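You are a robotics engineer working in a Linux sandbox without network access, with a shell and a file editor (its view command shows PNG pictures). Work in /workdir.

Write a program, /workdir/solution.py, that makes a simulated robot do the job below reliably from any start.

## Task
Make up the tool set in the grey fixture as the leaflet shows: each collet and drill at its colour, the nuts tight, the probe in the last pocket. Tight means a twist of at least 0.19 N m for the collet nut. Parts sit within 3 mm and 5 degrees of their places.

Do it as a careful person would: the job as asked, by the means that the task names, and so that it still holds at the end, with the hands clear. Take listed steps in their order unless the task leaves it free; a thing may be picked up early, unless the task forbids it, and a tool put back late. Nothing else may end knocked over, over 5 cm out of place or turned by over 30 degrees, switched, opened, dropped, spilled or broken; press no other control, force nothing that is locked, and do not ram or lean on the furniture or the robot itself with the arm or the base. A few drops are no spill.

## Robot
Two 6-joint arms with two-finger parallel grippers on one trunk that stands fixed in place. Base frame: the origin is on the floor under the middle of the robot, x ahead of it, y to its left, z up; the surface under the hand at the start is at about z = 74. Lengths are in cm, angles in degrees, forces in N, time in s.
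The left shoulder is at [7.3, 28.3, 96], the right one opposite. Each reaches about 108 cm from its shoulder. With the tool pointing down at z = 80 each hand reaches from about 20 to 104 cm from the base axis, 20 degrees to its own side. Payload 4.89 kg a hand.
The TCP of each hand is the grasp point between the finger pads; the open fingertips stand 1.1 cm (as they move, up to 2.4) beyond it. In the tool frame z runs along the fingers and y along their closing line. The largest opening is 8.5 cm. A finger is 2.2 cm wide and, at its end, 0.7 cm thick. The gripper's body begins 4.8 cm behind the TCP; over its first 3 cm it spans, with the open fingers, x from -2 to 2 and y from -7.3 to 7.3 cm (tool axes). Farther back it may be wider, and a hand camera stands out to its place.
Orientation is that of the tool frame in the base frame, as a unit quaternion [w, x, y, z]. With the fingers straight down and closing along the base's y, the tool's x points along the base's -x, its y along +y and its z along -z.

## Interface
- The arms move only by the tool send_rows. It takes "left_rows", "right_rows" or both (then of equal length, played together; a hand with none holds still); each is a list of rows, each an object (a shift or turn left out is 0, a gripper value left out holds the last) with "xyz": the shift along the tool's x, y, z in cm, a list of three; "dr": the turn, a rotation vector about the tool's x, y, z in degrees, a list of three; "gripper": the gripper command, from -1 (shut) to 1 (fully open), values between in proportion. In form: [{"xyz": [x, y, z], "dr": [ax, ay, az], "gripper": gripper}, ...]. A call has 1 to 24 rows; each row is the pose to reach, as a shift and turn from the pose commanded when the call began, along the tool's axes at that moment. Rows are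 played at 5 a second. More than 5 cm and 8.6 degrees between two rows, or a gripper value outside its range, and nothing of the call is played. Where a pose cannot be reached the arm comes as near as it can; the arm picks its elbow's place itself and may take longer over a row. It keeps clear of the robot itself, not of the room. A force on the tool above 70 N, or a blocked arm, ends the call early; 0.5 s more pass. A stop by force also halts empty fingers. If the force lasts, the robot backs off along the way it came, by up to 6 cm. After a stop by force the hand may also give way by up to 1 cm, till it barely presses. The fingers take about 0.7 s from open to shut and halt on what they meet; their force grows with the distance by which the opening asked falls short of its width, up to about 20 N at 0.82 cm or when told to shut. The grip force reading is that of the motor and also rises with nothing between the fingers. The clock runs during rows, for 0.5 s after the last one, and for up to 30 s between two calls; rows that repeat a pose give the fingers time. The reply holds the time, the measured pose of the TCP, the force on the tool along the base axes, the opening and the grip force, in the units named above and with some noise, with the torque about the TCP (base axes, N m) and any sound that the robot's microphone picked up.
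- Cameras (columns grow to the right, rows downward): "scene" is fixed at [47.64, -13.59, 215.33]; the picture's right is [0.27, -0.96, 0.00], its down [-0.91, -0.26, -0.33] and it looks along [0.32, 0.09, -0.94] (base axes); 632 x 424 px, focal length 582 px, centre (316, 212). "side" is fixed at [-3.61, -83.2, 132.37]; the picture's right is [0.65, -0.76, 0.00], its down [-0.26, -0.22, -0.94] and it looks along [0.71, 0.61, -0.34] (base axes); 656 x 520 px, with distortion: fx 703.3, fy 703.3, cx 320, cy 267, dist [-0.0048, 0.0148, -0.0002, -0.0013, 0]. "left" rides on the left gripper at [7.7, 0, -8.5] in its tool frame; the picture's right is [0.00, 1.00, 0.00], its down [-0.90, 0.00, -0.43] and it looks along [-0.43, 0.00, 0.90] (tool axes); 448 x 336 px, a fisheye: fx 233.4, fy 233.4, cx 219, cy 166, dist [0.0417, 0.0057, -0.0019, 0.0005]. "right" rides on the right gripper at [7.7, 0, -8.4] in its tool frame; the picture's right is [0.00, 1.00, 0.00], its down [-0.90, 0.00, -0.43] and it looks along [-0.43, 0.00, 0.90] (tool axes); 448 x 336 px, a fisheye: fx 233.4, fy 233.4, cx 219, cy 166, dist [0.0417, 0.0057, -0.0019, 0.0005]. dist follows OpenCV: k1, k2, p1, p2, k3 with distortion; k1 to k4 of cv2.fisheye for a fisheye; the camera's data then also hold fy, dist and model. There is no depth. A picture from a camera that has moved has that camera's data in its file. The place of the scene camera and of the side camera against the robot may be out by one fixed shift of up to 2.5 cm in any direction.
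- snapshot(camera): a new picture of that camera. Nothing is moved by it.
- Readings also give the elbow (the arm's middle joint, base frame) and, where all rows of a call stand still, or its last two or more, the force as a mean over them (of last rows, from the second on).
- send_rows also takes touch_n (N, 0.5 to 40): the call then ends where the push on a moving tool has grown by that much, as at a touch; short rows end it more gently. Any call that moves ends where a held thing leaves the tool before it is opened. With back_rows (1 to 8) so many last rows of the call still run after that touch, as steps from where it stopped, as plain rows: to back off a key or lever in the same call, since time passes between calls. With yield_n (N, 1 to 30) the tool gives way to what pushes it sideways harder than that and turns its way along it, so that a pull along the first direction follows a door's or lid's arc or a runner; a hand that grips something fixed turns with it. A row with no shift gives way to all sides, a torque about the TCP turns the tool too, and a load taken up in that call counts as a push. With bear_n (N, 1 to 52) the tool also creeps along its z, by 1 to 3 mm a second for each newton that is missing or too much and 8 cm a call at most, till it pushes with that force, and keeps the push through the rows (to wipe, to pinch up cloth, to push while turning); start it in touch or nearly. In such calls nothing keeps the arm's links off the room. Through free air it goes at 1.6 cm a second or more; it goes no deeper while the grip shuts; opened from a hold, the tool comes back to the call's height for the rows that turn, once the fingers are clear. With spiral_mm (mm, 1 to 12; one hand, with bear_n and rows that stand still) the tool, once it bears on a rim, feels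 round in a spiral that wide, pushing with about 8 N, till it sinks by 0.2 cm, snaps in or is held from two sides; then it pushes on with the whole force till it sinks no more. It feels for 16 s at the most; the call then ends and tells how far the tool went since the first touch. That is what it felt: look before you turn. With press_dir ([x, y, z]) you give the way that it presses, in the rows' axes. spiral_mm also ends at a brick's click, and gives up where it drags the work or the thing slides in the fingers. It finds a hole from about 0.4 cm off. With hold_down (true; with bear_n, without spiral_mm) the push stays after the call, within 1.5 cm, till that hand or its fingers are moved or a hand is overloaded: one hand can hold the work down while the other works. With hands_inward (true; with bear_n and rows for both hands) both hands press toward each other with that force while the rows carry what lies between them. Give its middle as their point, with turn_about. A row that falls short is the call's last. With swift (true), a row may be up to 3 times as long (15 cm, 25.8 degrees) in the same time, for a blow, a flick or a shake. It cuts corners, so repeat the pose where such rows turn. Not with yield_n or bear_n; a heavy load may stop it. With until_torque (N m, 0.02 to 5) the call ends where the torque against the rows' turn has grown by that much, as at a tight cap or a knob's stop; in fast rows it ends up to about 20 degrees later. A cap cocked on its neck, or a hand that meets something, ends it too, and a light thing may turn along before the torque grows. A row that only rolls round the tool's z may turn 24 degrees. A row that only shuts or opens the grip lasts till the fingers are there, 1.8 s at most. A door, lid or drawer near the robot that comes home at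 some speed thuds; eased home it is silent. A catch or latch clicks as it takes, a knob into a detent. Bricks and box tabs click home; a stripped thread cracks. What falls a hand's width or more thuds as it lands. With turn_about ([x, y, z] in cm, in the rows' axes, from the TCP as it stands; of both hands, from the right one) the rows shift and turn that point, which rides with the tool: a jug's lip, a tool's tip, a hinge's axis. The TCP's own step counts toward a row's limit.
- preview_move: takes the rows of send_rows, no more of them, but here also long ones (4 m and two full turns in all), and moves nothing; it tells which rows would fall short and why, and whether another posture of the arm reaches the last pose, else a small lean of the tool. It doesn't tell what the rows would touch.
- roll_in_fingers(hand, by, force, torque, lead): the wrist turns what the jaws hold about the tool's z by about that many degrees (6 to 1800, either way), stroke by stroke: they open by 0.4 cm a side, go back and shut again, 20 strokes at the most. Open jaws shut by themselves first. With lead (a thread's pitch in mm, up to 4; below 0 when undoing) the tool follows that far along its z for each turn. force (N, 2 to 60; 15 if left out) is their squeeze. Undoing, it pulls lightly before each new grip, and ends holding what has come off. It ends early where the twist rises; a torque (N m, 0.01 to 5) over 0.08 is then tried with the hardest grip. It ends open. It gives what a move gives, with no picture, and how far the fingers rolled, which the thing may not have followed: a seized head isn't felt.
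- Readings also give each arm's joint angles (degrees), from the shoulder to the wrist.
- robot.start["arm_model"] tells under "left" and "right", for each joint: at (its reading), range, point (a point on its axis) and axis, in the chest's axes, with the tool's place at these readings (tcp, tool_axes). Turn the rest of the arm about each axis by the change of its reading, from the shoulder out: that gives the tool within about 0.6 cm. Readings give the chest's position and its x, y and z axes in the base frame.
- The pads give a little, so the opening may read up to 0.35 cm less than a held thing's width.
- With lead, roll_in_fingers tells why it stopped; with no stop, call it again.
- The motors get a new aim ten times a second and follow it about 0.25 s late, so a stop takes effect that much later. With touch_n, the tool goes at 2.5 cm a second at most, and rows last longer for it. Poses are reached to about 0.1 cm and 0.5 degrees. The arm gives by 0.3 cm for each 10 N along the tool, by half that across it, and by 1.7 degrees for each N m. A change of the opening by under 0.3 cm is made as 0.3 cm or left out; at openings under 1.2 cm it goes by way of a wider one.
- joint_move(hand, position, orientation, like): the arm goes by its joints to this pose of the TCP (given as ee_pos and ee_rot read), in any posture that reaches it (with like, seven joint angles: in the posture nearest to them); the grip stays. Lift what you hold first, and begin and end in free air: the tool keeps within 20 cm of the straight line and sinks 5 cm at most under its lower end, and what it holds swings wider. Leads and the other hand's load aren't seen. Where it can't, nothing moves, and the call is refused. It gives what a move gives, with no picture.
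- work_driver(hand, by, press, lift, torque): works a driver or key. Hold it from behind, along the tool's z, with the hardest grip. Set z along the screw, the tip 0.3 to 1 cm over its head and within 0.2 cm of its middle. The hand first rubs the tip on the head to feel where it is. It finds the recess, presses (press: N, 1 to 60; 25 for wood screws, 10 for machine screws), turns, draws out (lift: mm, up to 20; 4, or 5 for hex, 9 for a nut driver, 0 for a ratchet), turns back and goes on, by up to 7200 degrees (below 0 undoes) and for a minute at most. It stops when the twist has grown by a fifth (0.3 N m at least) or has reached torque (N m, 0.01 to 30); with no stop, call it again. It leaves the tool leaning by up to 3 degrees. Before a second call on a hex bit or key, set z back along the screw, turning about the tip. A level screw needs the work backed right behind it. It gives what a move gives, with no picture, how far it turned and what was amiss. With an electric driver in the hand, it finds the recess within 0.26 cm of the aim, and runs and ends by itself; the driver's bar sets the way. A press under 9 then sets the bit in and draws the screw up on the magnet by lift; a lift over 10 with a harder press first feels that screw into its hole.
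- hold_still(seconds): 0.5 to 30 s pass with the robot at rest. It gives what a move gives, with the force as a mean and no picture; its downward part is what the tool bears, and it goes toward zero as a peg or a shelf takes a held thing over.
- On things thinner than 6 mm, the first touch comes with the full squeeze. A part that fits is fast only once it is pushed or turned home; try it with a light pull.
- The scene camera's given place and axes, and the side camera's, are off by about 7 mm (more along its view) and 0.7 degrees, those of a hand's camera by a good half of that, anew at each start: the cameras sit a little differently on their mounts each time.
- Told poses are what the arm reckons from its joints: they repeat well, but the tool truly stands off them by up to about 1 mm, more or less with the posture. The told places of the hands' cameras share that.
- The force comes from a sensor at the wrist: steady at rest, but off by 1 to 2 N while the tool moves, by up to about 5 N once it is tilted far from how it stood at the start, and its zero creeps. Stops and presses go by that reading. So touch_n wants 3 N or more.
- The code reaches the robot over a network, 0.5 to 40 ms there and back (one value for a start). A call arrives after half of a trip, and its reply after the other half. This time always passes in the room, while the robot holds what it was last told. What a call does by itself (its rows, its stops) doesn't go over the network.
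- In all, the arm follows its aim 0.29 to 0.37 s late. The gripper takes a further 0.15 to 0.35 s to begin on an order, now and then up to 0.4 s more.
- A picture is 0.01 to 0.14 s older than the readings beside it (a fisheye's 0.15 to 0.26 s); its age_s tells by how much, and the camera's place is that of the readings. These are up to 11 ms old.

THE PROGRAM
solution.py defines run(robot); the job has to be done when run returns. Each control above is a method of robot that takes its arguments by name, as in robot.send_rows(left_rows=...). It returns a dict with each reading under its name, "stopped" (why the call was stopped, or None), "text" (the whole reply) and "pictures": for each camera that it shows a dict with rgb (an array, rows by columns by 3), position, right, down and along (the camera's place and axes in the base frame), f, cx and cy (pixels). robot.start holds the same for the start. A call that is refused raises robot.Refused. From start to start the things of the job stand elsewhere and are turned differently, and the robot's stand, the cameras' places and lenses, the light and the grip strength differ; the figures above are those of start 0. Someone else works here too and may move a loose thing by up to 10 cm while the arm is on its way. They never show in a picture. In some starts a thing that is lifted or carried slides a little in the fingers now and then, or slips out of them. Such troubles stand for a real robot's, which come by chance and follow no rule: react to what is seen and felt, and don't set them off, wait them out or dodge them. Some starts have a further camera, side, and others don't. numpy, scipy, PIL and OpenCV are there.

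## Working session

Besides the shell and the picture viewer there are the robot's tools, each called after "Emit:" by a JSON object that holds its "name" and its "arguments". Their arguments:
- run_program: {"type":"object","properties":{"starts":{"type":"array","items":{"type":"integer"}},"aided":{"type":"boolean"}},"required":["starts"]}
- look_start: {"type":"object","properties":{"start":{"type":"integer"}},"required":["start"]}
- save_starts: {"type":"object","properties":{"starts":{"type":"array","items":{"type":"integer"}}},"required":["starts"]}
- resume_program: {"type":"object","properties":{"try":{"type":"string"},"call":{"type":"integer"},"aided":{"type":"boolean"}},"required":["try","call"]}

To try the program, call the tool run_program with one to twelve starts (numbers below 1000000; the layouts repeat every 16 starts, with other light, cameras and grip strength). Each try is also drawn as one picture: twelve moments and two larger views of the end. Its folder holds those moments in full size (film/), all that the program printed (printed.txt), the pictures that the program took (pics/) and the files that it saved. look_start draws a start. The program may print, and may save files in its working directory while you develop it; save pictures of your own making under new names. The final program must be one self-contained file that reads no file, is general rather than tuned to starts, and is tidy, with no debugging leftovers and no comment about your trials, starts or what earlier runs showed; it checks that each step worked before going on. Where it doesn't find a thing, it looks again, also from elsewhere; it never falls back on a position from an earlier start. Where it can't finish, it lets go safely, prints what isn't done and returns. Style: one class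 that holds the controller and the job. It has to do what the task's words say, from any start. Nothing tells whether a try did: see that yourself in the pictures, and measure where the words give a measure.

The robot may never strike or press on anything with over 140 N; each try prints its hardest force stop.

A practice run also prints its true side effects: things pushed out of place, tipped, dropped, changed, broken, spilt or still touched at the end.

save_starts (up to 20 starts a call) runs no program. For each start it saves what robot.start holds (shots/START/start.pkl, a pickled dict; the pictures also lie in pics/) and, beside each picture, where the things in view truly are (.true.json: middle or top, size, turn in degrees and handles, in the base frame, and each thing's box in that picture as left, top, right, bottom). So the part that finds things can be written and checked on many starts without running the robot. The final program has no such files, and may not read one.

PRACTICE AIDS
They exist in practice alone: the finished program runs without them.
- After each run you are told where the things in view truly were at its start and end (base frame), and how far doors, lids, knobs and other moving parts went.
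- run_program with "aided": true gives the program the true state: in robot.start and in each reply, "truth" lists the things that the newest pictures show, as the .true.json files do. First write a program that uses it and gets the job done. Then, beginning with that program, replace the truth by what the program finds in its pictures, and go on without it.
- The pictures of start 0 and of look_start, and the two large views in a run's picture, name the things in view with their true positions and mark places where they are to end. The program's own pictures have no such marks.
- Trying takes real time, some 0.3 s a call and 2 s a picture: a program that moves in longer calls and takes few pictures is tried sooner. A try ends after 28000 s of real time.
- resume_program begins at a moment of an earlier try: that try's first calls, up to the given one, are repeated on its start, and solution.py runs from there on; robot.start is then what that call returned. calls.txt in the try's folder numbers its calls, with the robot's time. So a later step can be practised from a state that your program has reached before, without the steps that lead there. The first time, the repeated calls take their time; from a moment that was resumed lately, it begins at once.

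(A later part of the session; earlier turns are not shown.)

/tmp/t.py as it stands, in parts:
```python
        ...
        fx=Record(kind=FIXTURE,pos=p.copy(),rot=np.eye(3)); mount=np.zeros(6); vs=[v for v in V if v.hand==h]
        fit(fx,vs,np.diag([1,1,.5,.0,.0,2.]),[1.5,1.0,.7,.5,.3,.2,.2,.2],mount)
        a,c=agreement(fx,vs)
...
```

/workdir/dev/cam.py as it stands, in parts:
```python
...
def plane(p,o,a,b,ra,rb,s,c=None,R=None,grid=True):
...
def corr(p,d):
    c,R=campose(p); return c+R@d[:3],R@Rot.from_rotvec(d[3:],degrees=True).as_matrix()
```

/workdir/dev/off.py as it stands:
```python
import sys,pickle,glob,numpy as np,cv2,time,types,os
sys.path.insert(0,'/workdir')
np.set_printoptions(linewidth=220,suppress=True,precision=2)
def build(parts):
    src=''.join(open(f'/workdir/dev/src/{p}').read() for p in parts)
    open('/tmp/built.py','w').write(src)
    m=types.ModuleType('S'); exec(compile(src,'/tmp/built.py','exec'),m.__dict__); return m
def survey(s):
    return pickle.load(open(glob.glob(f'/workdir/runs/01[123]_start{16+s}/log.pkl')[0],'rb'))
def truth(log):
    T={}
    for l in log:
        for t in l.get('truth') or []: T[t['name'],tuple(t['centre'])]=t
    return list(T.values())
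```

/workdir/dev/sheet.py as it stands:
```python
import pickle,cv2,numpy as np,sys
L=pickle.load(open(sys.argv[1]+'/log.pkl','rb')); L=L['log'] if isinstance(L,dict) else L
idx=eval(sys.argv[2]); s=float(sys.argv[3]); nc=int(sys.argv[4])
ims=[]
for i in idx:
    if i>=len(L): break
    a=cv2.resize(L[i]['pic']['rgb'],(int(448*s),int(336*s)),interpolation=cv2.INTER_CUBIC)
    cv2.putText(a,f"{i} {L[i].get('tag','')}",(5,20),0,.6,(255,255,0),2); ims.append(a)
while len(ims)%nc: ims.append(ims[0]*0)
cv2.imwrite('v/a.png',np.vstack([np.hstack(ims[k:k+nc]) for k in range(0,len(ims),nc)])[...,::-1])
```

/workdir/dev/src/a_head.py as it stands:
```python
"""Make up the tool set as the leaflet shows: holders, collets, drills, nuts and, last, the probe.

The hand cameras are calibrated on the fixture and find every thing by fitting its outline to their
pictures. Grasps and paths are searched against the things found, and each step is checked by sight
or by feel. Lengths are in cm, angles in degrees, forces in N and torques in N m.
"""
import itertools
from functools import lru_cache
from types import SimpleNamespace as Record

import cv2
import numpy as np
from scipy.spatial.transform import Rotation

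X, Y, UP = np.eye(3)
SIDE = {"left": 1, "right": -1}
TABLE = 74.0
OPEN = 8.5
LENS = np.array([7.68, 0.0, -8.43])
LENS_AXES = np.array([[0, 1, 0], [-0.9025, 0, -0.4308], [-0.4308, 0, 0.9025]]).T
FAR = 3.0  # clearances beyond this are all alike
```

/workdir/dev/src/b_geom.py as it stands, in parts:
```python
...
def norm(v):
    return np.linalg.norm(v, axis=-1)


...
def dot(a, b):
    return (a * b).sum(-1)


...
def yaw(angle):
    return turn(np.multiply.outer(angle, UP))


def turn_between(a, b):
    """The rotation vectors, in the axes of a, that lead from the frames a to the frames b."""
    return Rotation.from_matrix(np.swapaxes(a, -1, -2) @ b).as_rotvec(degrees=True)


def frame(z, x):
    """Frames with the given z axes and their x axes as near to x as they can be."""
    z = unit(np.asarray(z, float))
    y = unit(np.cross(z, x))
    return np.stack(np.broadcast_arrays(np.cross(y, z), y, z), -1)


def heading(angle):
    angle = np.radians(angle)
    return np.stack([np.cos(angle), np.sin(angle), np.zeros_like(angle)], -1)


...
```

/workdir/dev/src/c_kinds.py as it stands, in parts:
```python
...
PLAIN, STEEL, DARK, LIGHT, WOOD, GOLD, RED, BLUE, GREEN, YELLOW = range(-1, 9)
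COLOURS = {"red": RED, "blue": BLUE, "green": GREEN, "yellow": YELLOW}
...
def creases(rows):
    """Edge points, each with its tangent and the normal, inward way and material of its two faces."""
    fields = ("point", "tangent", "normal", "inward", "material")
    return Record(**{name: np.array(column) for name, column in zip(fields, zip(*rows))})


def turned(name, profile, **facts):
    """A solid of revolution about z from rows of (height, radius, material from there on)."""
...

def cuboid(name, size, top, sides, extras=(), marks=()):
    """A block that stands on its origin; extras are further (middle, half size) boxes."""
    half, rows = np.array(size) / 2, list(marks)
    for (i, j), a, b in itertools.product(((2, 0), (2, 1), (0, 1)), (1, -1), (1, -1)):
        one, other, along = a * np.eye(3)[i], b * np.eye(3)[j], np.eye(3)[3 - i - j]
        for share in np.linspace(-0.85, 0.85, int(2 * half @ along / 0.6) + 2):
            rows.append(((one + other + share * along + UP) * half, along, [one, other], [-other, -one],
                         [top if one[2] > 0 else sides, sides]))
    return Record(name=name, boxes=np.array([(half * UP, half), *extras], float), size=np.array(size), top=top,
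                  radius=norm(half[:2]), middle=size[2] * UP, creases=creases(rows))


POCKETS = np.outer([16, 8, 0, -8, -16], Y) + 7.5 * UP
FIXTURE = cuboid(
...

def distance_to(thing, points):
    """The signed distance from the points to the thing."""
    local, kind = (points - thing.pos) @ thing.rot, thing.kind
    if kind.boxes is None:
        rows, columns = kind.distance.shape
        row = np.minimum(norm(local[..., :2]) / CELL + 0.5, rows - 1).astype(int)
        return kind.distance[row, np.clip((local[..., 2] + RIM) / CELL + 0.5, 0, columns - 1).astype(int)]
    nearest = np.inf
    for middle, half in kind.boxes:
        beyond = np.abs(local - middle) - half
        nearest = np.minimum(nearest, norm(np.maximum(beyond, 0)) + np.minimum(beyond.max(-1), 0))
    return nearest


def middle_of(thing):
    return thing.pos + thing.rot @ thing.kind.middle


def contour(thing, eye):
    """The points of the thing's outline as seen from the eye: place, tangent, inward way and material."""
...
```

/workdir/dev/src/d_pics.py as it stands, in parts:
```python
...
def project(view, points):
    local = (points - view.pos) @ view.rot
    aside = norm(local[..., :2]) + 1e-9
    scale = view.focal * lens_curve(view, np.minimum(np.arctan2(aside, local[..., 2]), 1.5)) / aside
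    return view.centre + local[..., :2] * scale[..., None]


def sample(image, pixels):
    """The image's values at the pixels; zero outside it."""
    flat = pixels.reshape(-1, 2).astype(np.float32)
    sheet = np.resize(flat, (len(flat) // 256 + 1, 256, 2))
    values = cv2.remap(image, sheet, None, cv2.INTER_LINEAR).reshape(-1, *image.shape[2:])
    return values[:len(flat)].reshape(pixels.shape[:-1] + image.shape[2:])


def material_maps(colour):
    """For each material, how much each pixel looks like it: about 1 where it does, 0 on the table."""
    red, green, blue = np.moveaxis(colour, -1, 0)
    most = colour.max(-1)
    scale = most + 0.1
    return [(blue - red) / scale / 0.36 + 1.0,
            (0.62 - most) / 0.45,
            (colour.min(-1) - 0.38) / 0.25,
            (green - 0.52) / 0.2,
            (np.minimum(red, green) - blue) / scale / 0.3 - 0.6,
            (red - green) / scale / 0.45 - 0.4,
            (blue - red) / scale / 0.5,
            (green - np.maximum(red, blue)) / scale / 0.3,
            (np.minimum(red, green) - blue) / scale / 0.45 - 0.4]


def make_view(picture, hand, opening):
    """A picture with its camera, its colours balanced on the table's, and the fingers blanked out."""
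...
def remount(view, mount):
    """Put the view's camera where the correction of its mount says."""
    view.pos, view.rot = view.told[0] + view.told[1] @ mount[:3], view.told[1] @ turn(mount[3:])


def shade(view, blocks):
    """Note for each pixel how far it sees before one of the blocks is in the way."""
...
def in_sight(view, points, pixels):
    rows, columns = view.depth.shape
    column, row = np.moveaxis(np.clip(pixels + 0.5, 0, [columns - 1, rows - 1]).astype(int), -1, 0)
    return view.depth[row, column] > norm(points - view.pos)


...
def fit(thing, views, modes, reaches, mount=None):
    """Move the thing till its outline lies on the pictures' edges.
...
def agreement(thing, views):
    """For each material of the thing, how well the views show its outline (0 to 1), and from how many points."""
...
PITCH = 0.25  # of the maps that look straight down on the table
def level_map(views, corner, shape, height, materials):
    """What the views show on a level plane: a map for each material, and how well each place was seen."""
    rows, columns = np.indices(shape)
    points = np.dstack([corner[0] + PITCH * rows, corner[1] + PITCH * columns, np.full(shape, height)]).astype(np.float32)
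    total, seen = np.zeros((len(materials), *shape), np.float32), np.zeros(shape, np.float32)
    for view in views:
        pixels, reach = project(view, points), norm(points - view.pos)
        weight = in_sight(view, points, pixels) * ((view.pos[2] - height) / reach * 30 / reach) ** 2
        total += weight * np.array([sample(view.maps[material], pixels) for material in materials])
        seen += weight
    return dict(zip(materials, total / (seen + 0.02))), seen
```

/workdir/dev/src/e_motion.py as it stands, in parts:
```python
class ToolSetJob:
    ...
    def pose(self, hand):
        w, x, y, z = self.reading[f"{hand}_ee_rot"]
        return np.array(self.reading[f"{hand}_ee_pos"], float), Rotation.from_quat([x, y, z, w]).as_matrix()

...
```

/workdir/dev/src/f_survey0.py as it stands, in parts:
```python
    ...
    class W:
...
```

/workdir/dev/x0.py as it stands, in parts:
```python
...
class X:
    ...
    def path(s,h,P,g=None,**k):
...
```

```bash
cd /workdir; sed -i 's/np.diag(\[1,1,.5,.0,.0,2.\])/np.diag([1,1,.0,.0,.0,2.])/; s/o+=f.*/o+=f" | {fx.pos[:2]-np.round(fx.pos[:2])} {a[LIGHT]:.2f}"/' /tmp/t.py; python3 /tmp/t.py; python3 - <<'E'
import pickle
print({(tuple(s['chest position']),tuple(s['arm_model']['left']['joints'][0]['point']) if 'joints' in s['arm_model']['left'] else 0) for s in (pickle.load(open(f'/workdir/shots/{i}/start.pkl','rb')) for i in range(16))})
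E
cat > /tmp/u.py <<'E'
import sys; sys.path.insert(0,'dev')
from off import *
S=build(['a_head.py','b_geom.py','c_kinds.py','d_pics.py']); globals().update(vars(S))
C=pickle.load(open('dev/cal2.pkl','rb')); D=survey(0)
V=[make_view(l['pic'],l['cam'],8.5) for l in D['log'] if l['cam'] in SIDE]
for v in V: remount(v,C[0,v.hand][0])
def ortho(vs,x0,x1,y0,y1,z,s=14):
    X_,Y_=np.meshgrid(np.arange(x1,x0,-1/s),np.arange(y1,y0,-1/s),indexing='ij'); P=np.dstack([X_,Y_,0*X_+z]); T=0;W=1e-6
    for v in vs:
        px=project(v,P); w=in_sight(v,P,px)*((v.pos[2]-z)/norm(P-v.pos))**6; T=T+w[...,None]*sample(v.colour,px); W=W+w
    im=np.ascontiguousarray(np.clip(T/W[...,None]*255,0,255).astype('u1'))
    for x in range(x0,x1+1):
        for y in range(y0,y1+1):
            cv2.circle(im,(int((y1-y)*s),int((x1-x)*s)),2 if x%5==0 and y%5==0 else 0,(255,0,255),-1)
    return im
a=ortho(V,70,100,-45,40,81); b=ortho(V,70,85,-45,40,77.5); c=ortho(V,70,100,-45,40,75.2); d=ortho(V,100,125,-45,40,74.1)
cv2.imwrite('v/a.png',np.vstack([a,b,c,d])[...,::-1])
E
python3 /tmp/u.py
```

```text
0 0.88 | [-0.13 -0.08] 0.88 | [-0.09  0.  ] 0.90 0.8
1 0.85 | [ 0.07 -0.03] 0.90 | [-0.02 -0.03] 0.91 0.6
2 0.87 | [ 0.07 -0.07] 0.89 | [0.   0.05] 0.89 0.6
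3 0.86 | [-0.09  0.05] 0.89 | [-0.04 -0.  ] 0.90 0.6
4 0.85 | [-0.01  0.11] 0.88 | [-0.03  0.1 ] 0.90 0.7
5 0.87 | [-0.15  0.07] 0.89 | [-0.05 -0.13] 0.90 0.6
6 0.87 | [-0.01  0.06] 0.88 | [-0.06 -0.02] 0.87 0.6
7 0.84 | [-0.01 -0.05] 0.90 | [ 0.03 -0.04] 0.88 0.6
8 0.85 | [0.04 0.01] 0.82 | [-0.16  0.  ] 0.83 0.6
9 0.87 | [0.11 0.04] 0.91 | [ 0.09 -0.04] 0.92 0.6
10 0.86 | [ 0.02 -0.1 ] 0.89 | [ 0.02 -0.  ] 0.87 0.7
11 0.83 | [-0.16  0.01] 0.86 | [-0.    0.04] 0.83 0.6
12 0.86 | [ 0.1  -0.05] 0.91 | [-0.09  0.06] 0.90 0.6
13 0.87 | [0.02 0.11] 0.88 | [ 0.   -0.04] 0.90 0.6
14 0.87 | [ 0.04 -0.03] 0.90 | [-0.05 -0.01] 0.89 0.6
15 0.84 | [ 0.12 -0.01] 0.90 | [-0.02  0.02] 0.92 0.6
{((0.01, -0.0, 96.01), 0), ((0.01, 0.0, 96.0), 0), ((-0.01, 0.01, 96.02), 0), ((0.01, -0.0, 95.99), 0), ((0.01, 0.02, 95.99), 0), ((0.0, -0.0, 96.0), 0), ((-0.01, -0.0, 96.0), 0), ((0.0, -0.0, 95.99), 0), ((-0.0, -0.01, 96.01), 0), ((0.0, -0.01, 95.99), 0), ((0.01, 0.01, 95.99), 0), ((-0.02, -0.01, 96.0), 0), ((0.01, -0.01, 96.01), 0), ((0.01, 0.01, 96.01), 0), ((-0.0, 0.01, 96.01), 0)}
```

View /workdir/v/a.png

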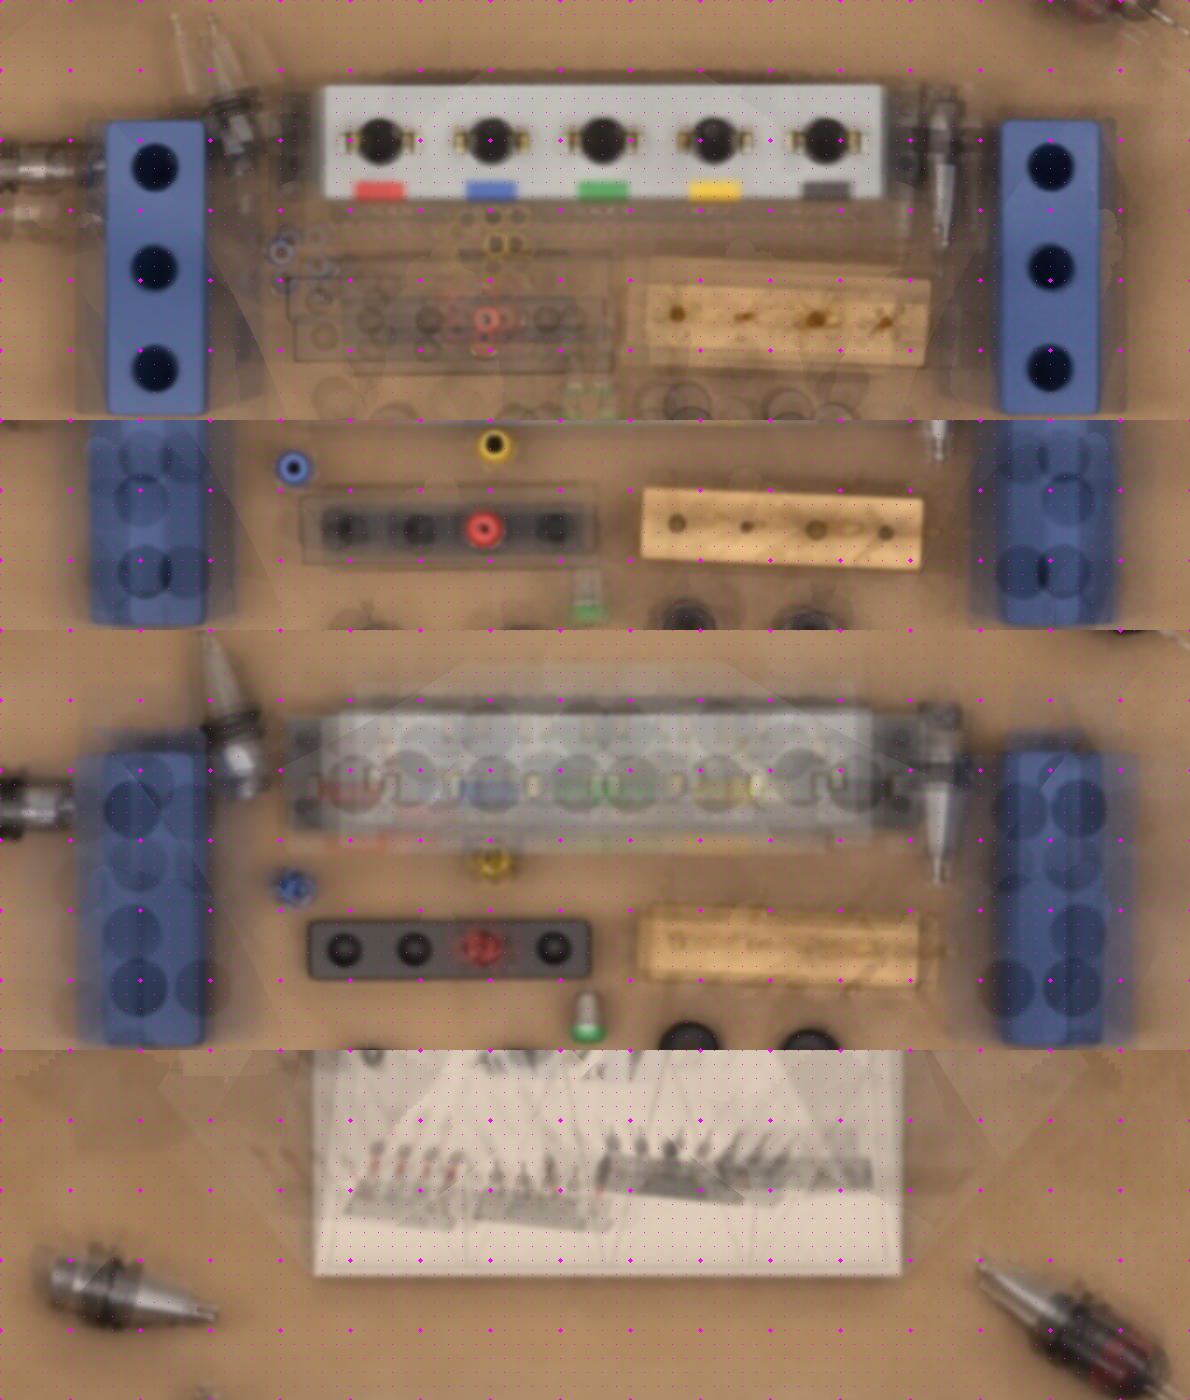

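```bash
cd /workdir; cat > /tmp/u.py <<'E'
import pickle,numpy as np,sys,cv2
sys.path.insert(0,'dev')
from cam import *
C=pickle.load(open('dev/cal.pkl','rb'))
L=pickle.load(open('runs/006_start0/log.pkl','rb'))
def rect(l,o,ra,rb,s,a=None,b=None):
    c,R=corr(l['pic'],C[0,l['cam']][:6]); o=np.array(o,float)
    if b is None: b=np.array([0,0,-1.])
    if a is None: a=np.cross(c-o,b); a/=np.linalg.norm(a)
    im=plane(l['pic'],o,a,b,ra,rb,s,c,R); return (255*(im/255)**.7).astype('u1')
row=[rect(L[3],[x,y,74.6],(-1.5,1.5),(-11,1),50) for x,y in((77.7,-8.3),(77.5,-13.3),(77.3,-18.3),(77,-23.3))]
c,_=corr(L[4]['pic'],C[0,'right'][:6]); o=np.array([72.5,-1.9,75.1]); ax=np.array([np.cos(np.radians(173)),np.sin(np.radians(173)),.12]); ax/=np.linalg.norm(ax); a=np.cross(c-o,ax); a/=np.linalg.norm(a)
col=[rect(L[4],o,(-3,3),(-3,3),50,a,-ax),rect(L[4],[70,-9.2,76.25],(-3,3),(-3,3),50,np.array([1,0,0]),np.array([0,-1,0]))]
col2=[rect(L[4],[83.4,4.8,74],(-3,3),(-5,1),50),rect(L[4],[68,3.1,74],(-3,3),(-5,1),50)]
L2=pickle.load(open('runs/009_start0/log.pkl','rb')); print([(i,l['tag'],np.round(l['pic']['position'])) for i,l in enumerate(L2)])
cv2.imwrite('v/a.png',np.hstack(row+[np.vstack(col),np.vstack(col2)])[...,::-1])
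E
python3 /tmp/u.py; python3 dev/sheet.py runs/009_start0 "range(8)" 1 4 2>/dev/null; cp v/a.png v/b.png; python3 /tmp/u.py >/dev/null
```

```text
[(0, 'drill', array([ 90.,  13., 109.])), (1, 'drill', array([ 81.,  21., 104.])), (2, 'before', array([69., 13., 96.])), (3, 'held', array([69., 14., 88.])), (4, 'held', array([ 90.,  13., 110.])), (5, 'in', array([ 90.,  13., 101.])), (6, 'nut', array([ 90.,  12., 101.])), (7, 'nut', array([ 90.,  12., 100.])), (8, 'nut', array([ 90.,  12., 100.])), (9, 'nut', array([ 90.,  12., 100.])), (10, 'nut', array([ 90.,  12., 100.])), (11, 'nut', array([ 90.,  12., 100.])), (12, 'nut', array([ 90.,  12., 100.])), (13, 'nut', array([ 90.,  12., 100.])), (14, 'nut', array([ 81.,  21., 104.]))]
```

View /workdir/v/a.png

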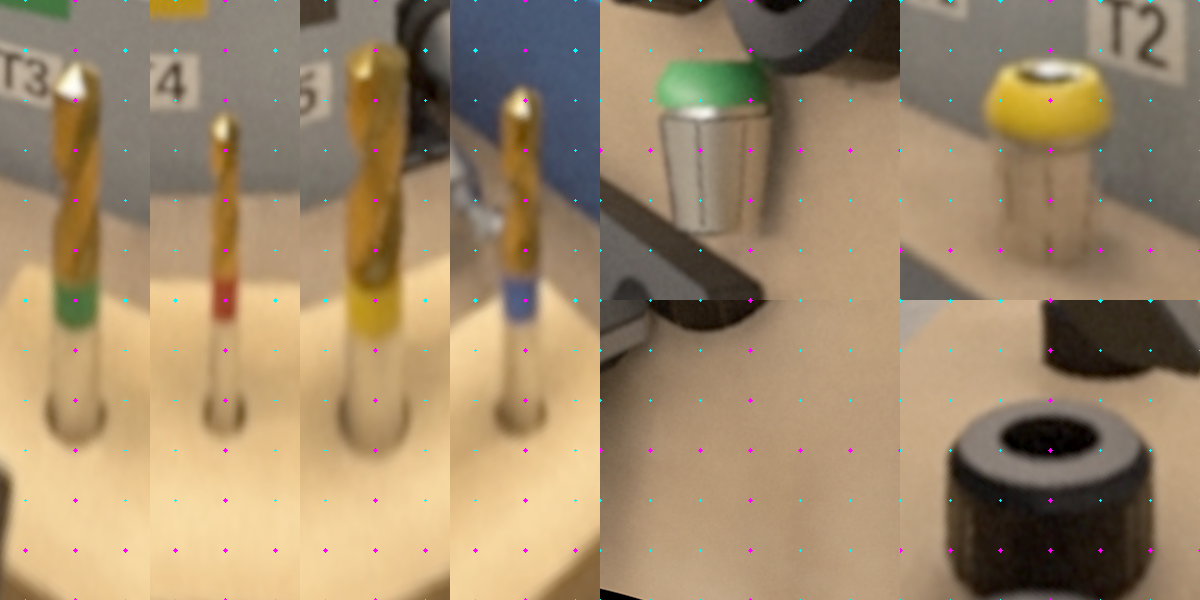

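View /workdir/v/b.png

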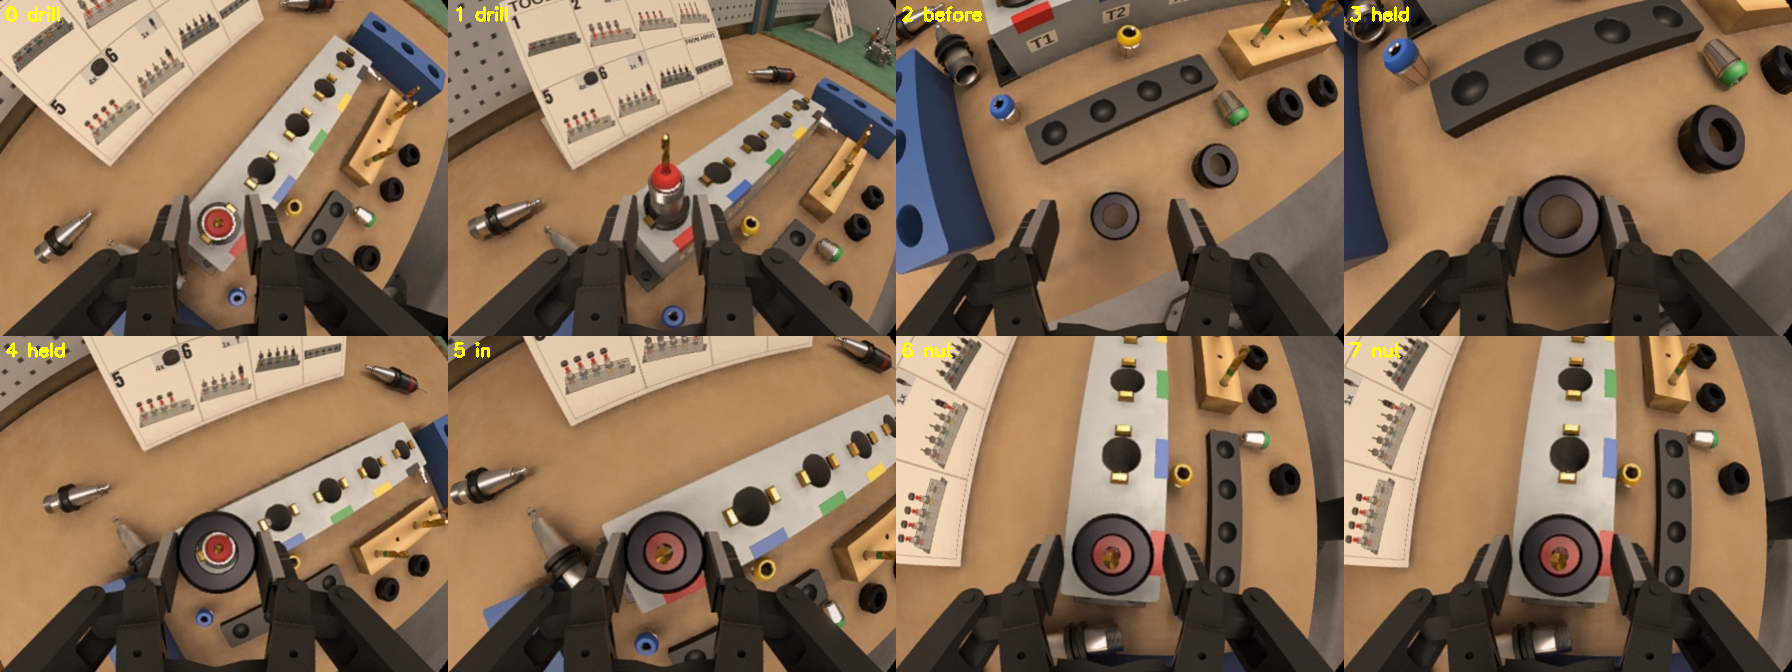

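```bash
cd /workdir; python3 - <<'E'
p='dev/src/c_kinds.py'; s=open(p).read()
i=s.index('POCKETS = '); j=s.index('def distance_to')
s=s[:i]+'''def collet(colour, bore):
    paint = COLOURS[colour]
    return turned(f"{colour} collet",
                  [(0, bore, STEEL), (0, 0.85, STEEL), (2.55, 1.2, paint), (2.75, 1.22, paint), (3.5, 0.87, paint),
                   (3.5, bore, PLAIN), (0, bore, PLAIN)], family="collet", count=1, paint=paint, balance=1.9)


def drill(colour, radius, length):
    paint = COLOURS[colour]
    return turned(f"{colour} drill",
                  [(0, 0, STEEL), (0, radius, STEEL), (4.7, radius, paint), (5.5, radius, GOLD),
                   (length - 0.6 * radius, radius, GOLD), (length, 0, GOLD)],
                  family="drill", count=1, paint=paint, balance=length / 2)


SHANK = [(0, 0, STEEL), (0, 0.4, STEEL), (0.2, 0.55, STEEL), (0.65, 0.55, PLAIN), (0.9, 0.35, STEEL),
         (1.85, 0.35, PLAIN), (1.85, 0.87, STEEL), (6.87, 1.59, DARK), (6.87, 2.28, DARK), (7.5, 2.28, PLAIN),
         (8.2, 2.28, DARK), (8.87, 2.28, DARK)]
HOLDER = turned("holder", [*SHANK, (8.87, 1.58, STEEL), (12.4, 1.58, STEEL), (12.4, 0, STEEL)],
                family="holder", count=4, paint=DARK, balance=7.4)
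PROBE = turned("probe", [*SHANK, (8.87, 2.0, DARK), (11.87, 2.0, RED), (12.87, 2.0, DARK), (13.75, 2.0, DARK),
                         (14.95, 0.92, DARK), (14.95, 0.15, PLAIN), (18.6, 0.15, PLAIN), (18.6, 0, PLAIN)],
               family="probe", count=1, paint=DARK, balance=8.3)
NUT = turned("nut", [(0, 1.6, DARK), (0, 2.08, DARK), (1.85, 2.08, DARK), (2.25, 1.75, DARK), (2.25, 1.05, DARK),
                     (1.9, 1.1, DARK), (1.5, 1.6, DARK), (0, 1.6, DARK)],
             family="nut", count=4, paint=DARK, balance=1.2)
DRILL_SIZES = {"red": (0.3, 8.8), "blue": (0.4, 9.3), "green": (0.5, 9.8), "yellow": (0.6, 10.3)}
COLLETS = {colour: collet(colour, size[0]) for colour, size in DRILL_SIZES.items()}
DRILLS = {colour: drill(colour, *size) for colour, size in DRILL_SIZES.items()}
PARTS = [PROBE, HOLDER, NUT, *COLLETS.values(), *DRILLS.values()]

POCKETS = np.outer([16, 8, 0, -8, -16], Y) + 7.5 * UP
FIXTURE = cuboid(
    "fixture", (8, 40, 7.5), LIGHT, PLAIN,
    extras=[((0, 0, 0.55), (4, 22.5, 0.55)), *((pocket + 0.4 * UP, (0.8, 2.7, 0.4)) for pocket in POCKETS)],
    marks=[(pocket + 1.67 * out, np.cross(UP, out), [UP, -out], [out, -UP], [LIGHT, PLAIN])
           for pocket in POCKETS for out in heading(np.r_[-48:49:8.0, 132:229:8.0])])
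RACK = cuboid("rack", (21, 7, 7), BLUE, BLUE, count=2)
TRAY = cuboid("tray", (4, 20, 1.2), DARK, DARK)
BLOCK = cuboid("drill block", (5, 20, 3.5), WOOD, PLAIN)
LEAFLET_FOOT = cuboid("leaflet", (6, 42, 0.1), LIGHT, PLAIN)
LEAFLET = cuboid("leaflet", (0.3, 42, 29.7), LIGHT, LIGHT, extras=[((7, 0, 13), (7.6, 21.6, 17.5))])


'''+s[j:]
s=s.replace("def cuboid(name, size, top, sides, extras=(), marks=()):","def cuboid(name, size, top, sides, extras=(), marks=(), count=1):")
s=s.replace("size=np.array(size), top=top,\n                  radius=norm(half[:2]), middle=size[2] * UP, creases=creases(rows))","paint=top, count=count,\n                  radius=norm(half[:2]), middle=size[2] * UP, creases=creases(rows))")
open(p,'w').write(s)
E
cat > dev/src/d2_detect.py <<'E'

def cross_section(thing, height, material):
    """A filter that answers where a level map shows the thing's cross section in that material."""
    kind = thing.kind
    size = int((max(kind.radius, norm(kind.middle * (kind.boxes is None))) + 1.2) / PITCH)
    points = np.dstack([*(np.indices((2 * size + 1,) * 2) - size) * PITCH, np.full((2 * size + 1,) * 2, height)])
    local = (points - thing.pos) @ thing.rot
    if kind.boxes is None:
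        nearest = np.abs(local[..., 2, None] - kind.walls[:, 0]).argmin(-1)
        inside = (distance_to(thing, points) < 0.05) & (kind.walls[nearest, 4] == material)
    else:
        inside = (np.abs(local[..., :2]) < kind.boxes[0, 1, :2]).all(-1)
    if kind is FIXTURE:
        inside &= norm(local[:, :, None, :2] - POCKETS[:, :2]).min(-1) > 1.7
    away = cv2.distanceTransform((~inside).astype(np.uint8), cv2.DIST_L2, 3) * PITCH
    around = (away > 0.3) & (away < 1.05)
    return (inside / max(inside.sum(), 1) - around / max(around.sum(), 1)).astype(np.float32)


def rest_poses(kind):
    """The ways in which a kind may rest on the table, with its middle over the origin.

    Each comes with the (height, material, filter) triples that find it in level maps.
    """
    if not hasattr(kind, "rests"):
        if kind.boxes is not None:
            angles = np.arange(-90.0, 90, 5) if kind.radius < 15 else np.arange(-15.0, 16, 3)
            poses = [(rot, kind.middle[2], [(kind.middle[2], kind.paint)]) for rot in yaw(angles)]
        else:
            heights, materials = kind.walls[:, 0], kind.walls[:, 4].astype(int)
            shown = [m for m in np.unique(materials) if m > STEEL or (m == STEEL and kind.radius > 2)]
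            low = 0.94 * kind.radius
            poses = [(frame(way, UP), low, [(low, m) for m in shown])
                     for way in heading(np.arange(0, 360, 9.0 if kind.length > 5 else 22.5))]
            levels = [(np.median(heights[materials == m]), m) for m in shown if m != STEEL]
            foot = 0.0 if kind is NUT else 0.4
            poses.append((np.eye(3), foot + kind.length / 2, [(foot + height, m) for height, m in levels]))
            if kind.family in ("holder", "collet", "nut"):
                poses.append((frame(-UP, X), kind.length / 2, [(kind.length - height, m) for height, m in levels]))
        kind.rests = []
        for rot, height, levels in poses:
            rest = Record(kind=kind, pos=(TABLE + height) * UP - rot @ kind.middle, rot=rot)
            rest.filters = [(round(2 * (TABLE + level)) / 2, m, cross_section(rest, TABLE + level, m)) for level, m in levels]
            kind.rests.append(rest)
    return kind.rests


def freedom(thing, shift, lean):
    """The modes in which a resting thing may be off its supposed pose."""
    axis = thing.rot[:, 2]
    if thing.kind.boxes is not None:
        return [[*shift * X, 0, 0, 0], [*shift * Y, 0, 0, 0], [0, 0, 0, *lean * UP]]
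    across = frame(axis, UP + 0.01 * X).T[:2]
    return [*np.c_[np.diag([shift, shift, 0.3 * shift]), np.zeros((3, 3))], *np.c_[np.zeros((2, 3)), lean * across]]


def views_of(thing, views, count=8):
    """The nearest of the views that show the thing."""
    points = thing.pos + np.outer([0.4, 1, 1.6] if thing.kind.boxes is None else [1], thing.rot @ thing.kind.middle)
    shown = [view for view in views if thing.kind.boxes is not None or in_sight(view, points, project(view, points)).any()]
    return sorted(shown, key=lambda view: norm(view.pos - middle_of(thing)))[:count]


def belief(thing, views):
    """How sure it is, from 0 to 1, that the views show the thing at its pose."""
    scores, counts = agreement(thing, views)
    weights = np.minimum(counts, 25) * np.where(np.arange(len(counts)) == STEEL, 0.5, 1)
    paint = thing.kind.paint
    return min(dot(scores, weights) / max(weights.sum(), 1), 1.3 * scores[paint]) * min(1, counts[paint] / 8)


def sightings(kinds, views, low, high):
    """Every likely place of the kinds between two corners on the table, fitted to the views, the best first."""
    shape = tuple(((np.asarray(high) - low) / PITCH).astype(int)[:2])
    needs = {}
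    for height, material, _ in (f for kind in kinds for rest in rest_poses(kind) for f in rest.filters):
        needs.setdefault(height, set()).add(material)
    maps = {height: level_map(views, low, shape, height, materials) for height, materials in needs.items()}
    found = []
    for kind in kinds:
        for _, rests in itertools.groupby(rest_poses(kind), key=lambda rest: round(rest.rot[2, 2])):
            rests = list(rests)
            answers = np.array([[cv2.filter2D(maps[height][m], -1, kernel, borderType=cv2.BORDER_CONSTANT)
                                 for height, m, kernel in rest.filters] for rest in rests])
            answers = (answers.mean(1) + answers.min(1)) / 2
            for _ in range(2 * kind.count + 2):
                best, row, column = np.unravel_index(answers.argmax(), answers.shape)
                if answers[best, row, column] < 0.12:
                    break
                thing = Record(kind=kind, rot=rests[best].rot, pos=rests[best].pos + [*(low[:2] + PITCH * np.array([row, column])), 0])
                thing.raw = answers[best, row, column]
                alike = [dot(rest.rot[:, 2], thing.rot[:, 2]) > -0.1 or kind.length < 5 for rest in rests]
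                answers[alike, max(row - 7, 0):row + 8, max(column - 7, 0):column + 8] = 0
                near = views_of(thing, views)
                if near:
                    fit(thing, near, freedom(thing, 0.7, 7), (0.7, 0.5, 0.4, 0.3, 0.2, 0.2))
                    thing.belief = belief(thing, near)
                    found.append(thing)
    return sorted(found, key=lambda thing: -thing.belief)

E
python3 - <<'E'
p='/workdir/dev/src/d_pics.py'; s=open(p).read()
s=s.replace("    return dict(zip(materials, total / (seen + 0.02))), seen","    return dict(zip(materials, total / (seen + 0.02)))").replace('a map for each material, and how well each place was seen.','a map for each material.')
open(p,'w').write(s)
p='/workdir/dev/src/c_kinds.py'; s=open(p).read()
s=s.replace("paint=top, count=count,\n                  radius","paint=top, count=count,\n                  length=size[2], radius")
open(p,'w').write(s)
E
cat > /tmp/t.py <<'E'
import sys; sys.path.insert(0,'dev')
from off import *
S=build(['a_head.py','b_geom.py','c_kinds.py','d_pics.py','d2_detect.py']); globals().update(vars(S))
C=pickle.load(open('dev/cal2.pkl','rb'))
for s in eval(sys.argv[1]):
    D=survey(s); t0=time.time()
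    V=[make_view(l['pic'],l['cam'],8.5) for l in D['log'] if l['cam'] in SIDE]
    for v in V: remount(v,C[s,v.hand][0])
    fx=Record(kind=FIXTURE,pos=C[s,'left'][1],rot=C[s,'left'][2]); F=fx.pos
    for v in V: shade(v,[fx])
    found=sightings([RACK,TRAY,BLOCK,LEAFLET_FOOT],V,F-[36,66,0],F+[30,66,0])
    print(s,round(time.time()-t0,1),end=' ')
    for k in (RACK,TRAY,BLOCK,LEAFLET_FOOT):
        print(k.name,[f"{t.pos[0]-F[0]:.1f},{t.pos[1]-F[1]:.1f},{turn_between(np.eye(3),t.rot)[2]:.0f} r{t.raw:.2f} b{t.belief:.2f}" for t in found if t.kind is k][:k.count+1],end=' ')
    print()
E
python3 /tmp/t.py "range(0,16,2)" | tr -d "'"
```

```text
0 4.0 rack [-8.9,32.1,-1 r0.72 b0.71, -9.2,32.1,-1 r0.54 b0.68, -8.9,-32.1,-0 r0.72 b0.63] tray [-12.6,11.0,0 r0.45 b0.96, -12.6,12.2,0 r0.41 b0.79] drill block [20.0,-9.7,0 r0.81 b0.66, 20.0,-11.4,0 r0.88 b0.55] leaflet [22.0,-0.3,-0 r0.90 b0.61, 22.0,-2.2,-0 r0.82 b0.58] 
2 3.8 rack [-9.0,32.1,-0 r0.68 b0.66, -9.0,-32.0,-0 r0.66 b0.56, -7.5,32.1,-0 r0.52 b0.49] tray [-12.5,12.5,-0 r0.50 b0.98, -12.5,13.8,-0 r0.44 b0.82] drill block [14.3,2.4,2 r0.80 b0.48, 14.4,1.0,2 r0.85 b0.47] leaflet [15.6,11.8,2 r0.77 b0.51, 15.5,13.7,2 r0.72 b0.48] 
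4 3.7 rack [-8.9,-32.2,0 r0.73 b0.72, 2.0,35.0,-8 r0.74 b0.60, 1.4,35.1,-8 r0.55 b0.55] tray [-13.9,10.9,6 r0.49 b0.94, -14.1,12.2,6 r0.43 b0.76] drill block [16.8,-4.6,-8 r0.87 b0.62, 16.6,-6.1,-8 r0.93 b0.56] leaflet [20.4,4.4,-10 r0.90 b0.61, 20.2,3.3,-10 r0.83 b0.60] 
6 3.8 rack [-10.0,31.0,1 r0.53 b0.66, -9.6,31.0,1 r0.70 b0.66, -9.2,-32.3,-0 r0.53 b0.60] tray [-14.6,12.9,-2 r0.43 b0.73, -23.9,10.0,-1 r0.40 b0.32] drill block [14.6,-16.0,-8 r0.82 b0.46, 14.3,-17.8,-7 r0.84 b0.45] leaflet [17.3,-6.9,-8 r0.72 b0.53, 17.5,-5.6,-8 r0.69 b0.52] 
8 3.8 rack [-8.8,32.1,-0 r0.74 b0.70, -17.0,-31.0,5 r0.61 b0.53, -7.9,32.1,-0 r0.57 b0.52] tray [-12.5,12.5,-0 r0.51 b0.96, -12.5,13.8,-0 r0.45 b0.82] drill block [12.6,-11.8,9 r0.80 b0.46, 12.9,-13.4,6 r0.89 b0.41] leaflet [13.4,-2.3,7 r0.69 b0.49, 13.3,-1.1,7 r0.63 b0.49] 
10 3.8 rack [-8.7,32.1,-0 r0.79 b0.74, -8.9,-32.0,-0 r0.72 b0.66, -7.6,32.1,-0 r0.60 b0.57] tray [-12.4,12.6,-0 r0.45 b0.90, -12.4,14.0,-0 r0.41 b0.73] drill block [20.2,-6.8,19 r0.81 b0.53, 19.6,-5.4,19 r0.75 b0.53] leaflet [18.6,4.1,18 r0.62 b0.58, 19.1,2.4,18 r0.55 b0.55] 
12 3.8 rack [-9.4,-32.0,0 r0.59 b0.66, -9.1,-32.0,0 r0.76 b0.65, -9.0,32.1,0 r0.67 b0.63] tray [-12.5,12.6,-0 r0.48 b0.96, -12.5,13.8,-0 r0.41 b0.80] drill block [-12.6,-12.4,-0 r0.74 b0.85, 19.6,-24.2,8 r0.82 b0.45] leaflet [20.1,-13.1,8 r0.76 b0.59, 19.9,-11.9,8 r0.69 b0.58] 
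14 3.9 rack [-8.9,32.1,-0 r0.76 b0.77, -9.0,-32.1,0 r0.74 b0.61, -6.9,32.1,-0 r0.58 b0.53] tray [-12.5,12.5,-0 r0.49 b0.98, -12.5,13.8,-0 r0.44 b0.83] drill block [19.9,-4.8,-2 r0.77 b0.65, 19.8,-7.1,-2 r0.83 b0.62] leaflet [22.5,4.6,-2 r0.88 b0.65, 22.4,2.7,-2 r0.82 b0.63] 
```

```bash
cd /workdir; cat >> dev/off.py <<'E'
COL={0:(255,255,255),1:(0,255,255),2:(255,0,255),3:(0,0,255),4:(255,128,0),5:(0,255,0),6:(255,255,0),7:(255,0,0),8:(0,0,255)}
def overlay(S,v,things,s=2,free=False):
    im=np.ascontiguousarray(np.clip(v.colour*255,0,255).astype('u1'))
    if free: im[v.free==0]=im[v.free==0]//2+np.array([60,0,0],'u1')
    im=cv2.resize(im,None,fx=s,fy=s,interpolation=cv2.INTER_CUBIC)
    for t in things:
        P,_,_,m=S.contour(t,v.pos); px=S.project(v,P); ok=S.in_sight(v,P,px)
        for p,k in zip(px[ok],m[ok]): cv2.circle(im,tuple(np.round((p+.5)*s-.5).astype(int).tolist()),1 if s>=2 else 0,COL[int(k)],-1)
    return im
def sheet(ims,nc,name='v/a.png'):
    ims=list(ims)
    while len(ims)%nc: ims.append(ims[0]*0)
    cv2.imwrite('/workdir/'+name,np.vstack([np.hstack(ims[k:k+nc]) for k in range(0,len(ims),nc)])[...,::-1])
E
sed -i 's|            (green - 0.52) / 0.2,|            np.minimum(green - 0.52, red - blue - 0.17) / 0.18,|' dev/src/d_pics.py
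cat > /tmp/u.py <<'E'
import sys; sys.path.insert(0,'dev')
from off import *
S=build(['a_head.py','b_geom.py','c_kinds.py','d_pics.py','d2_detect.py']); globals().update(vars(S))
C=pickle.load(open('dev/cal2.pkl','rb')); s=0
D=survey(s)
V=[make_view(l['pic'],l['cam'],8.5) for l in D['log'] if l['cam'] in SIDE]
for v in V: remount(v,C[s,v.hand][0])
fx=Record(kind=FIXTURE,pos=C[s,'left'][1],rot=C[s,'left'][2]); F=fx.pos
for v in V: shade(v,[fx])
T=[fx]+[Record(kind=RACK,pos=F+[-9,y,0],rot=np.eye(3)) for y in(32,-32)]
v=V[8]
ims=[overlay(S,v,T,1,True)]+[np.dstack([np.clip((m+.3)/1.6*255,0,255).astype('u1')]*3) for m in v.maps]+[overlay(S,V[i],T,1,True) for i in (1,13)]
sheet(ims,4)
E
python3 /tmp/u.py
```

```text
(no output)
```

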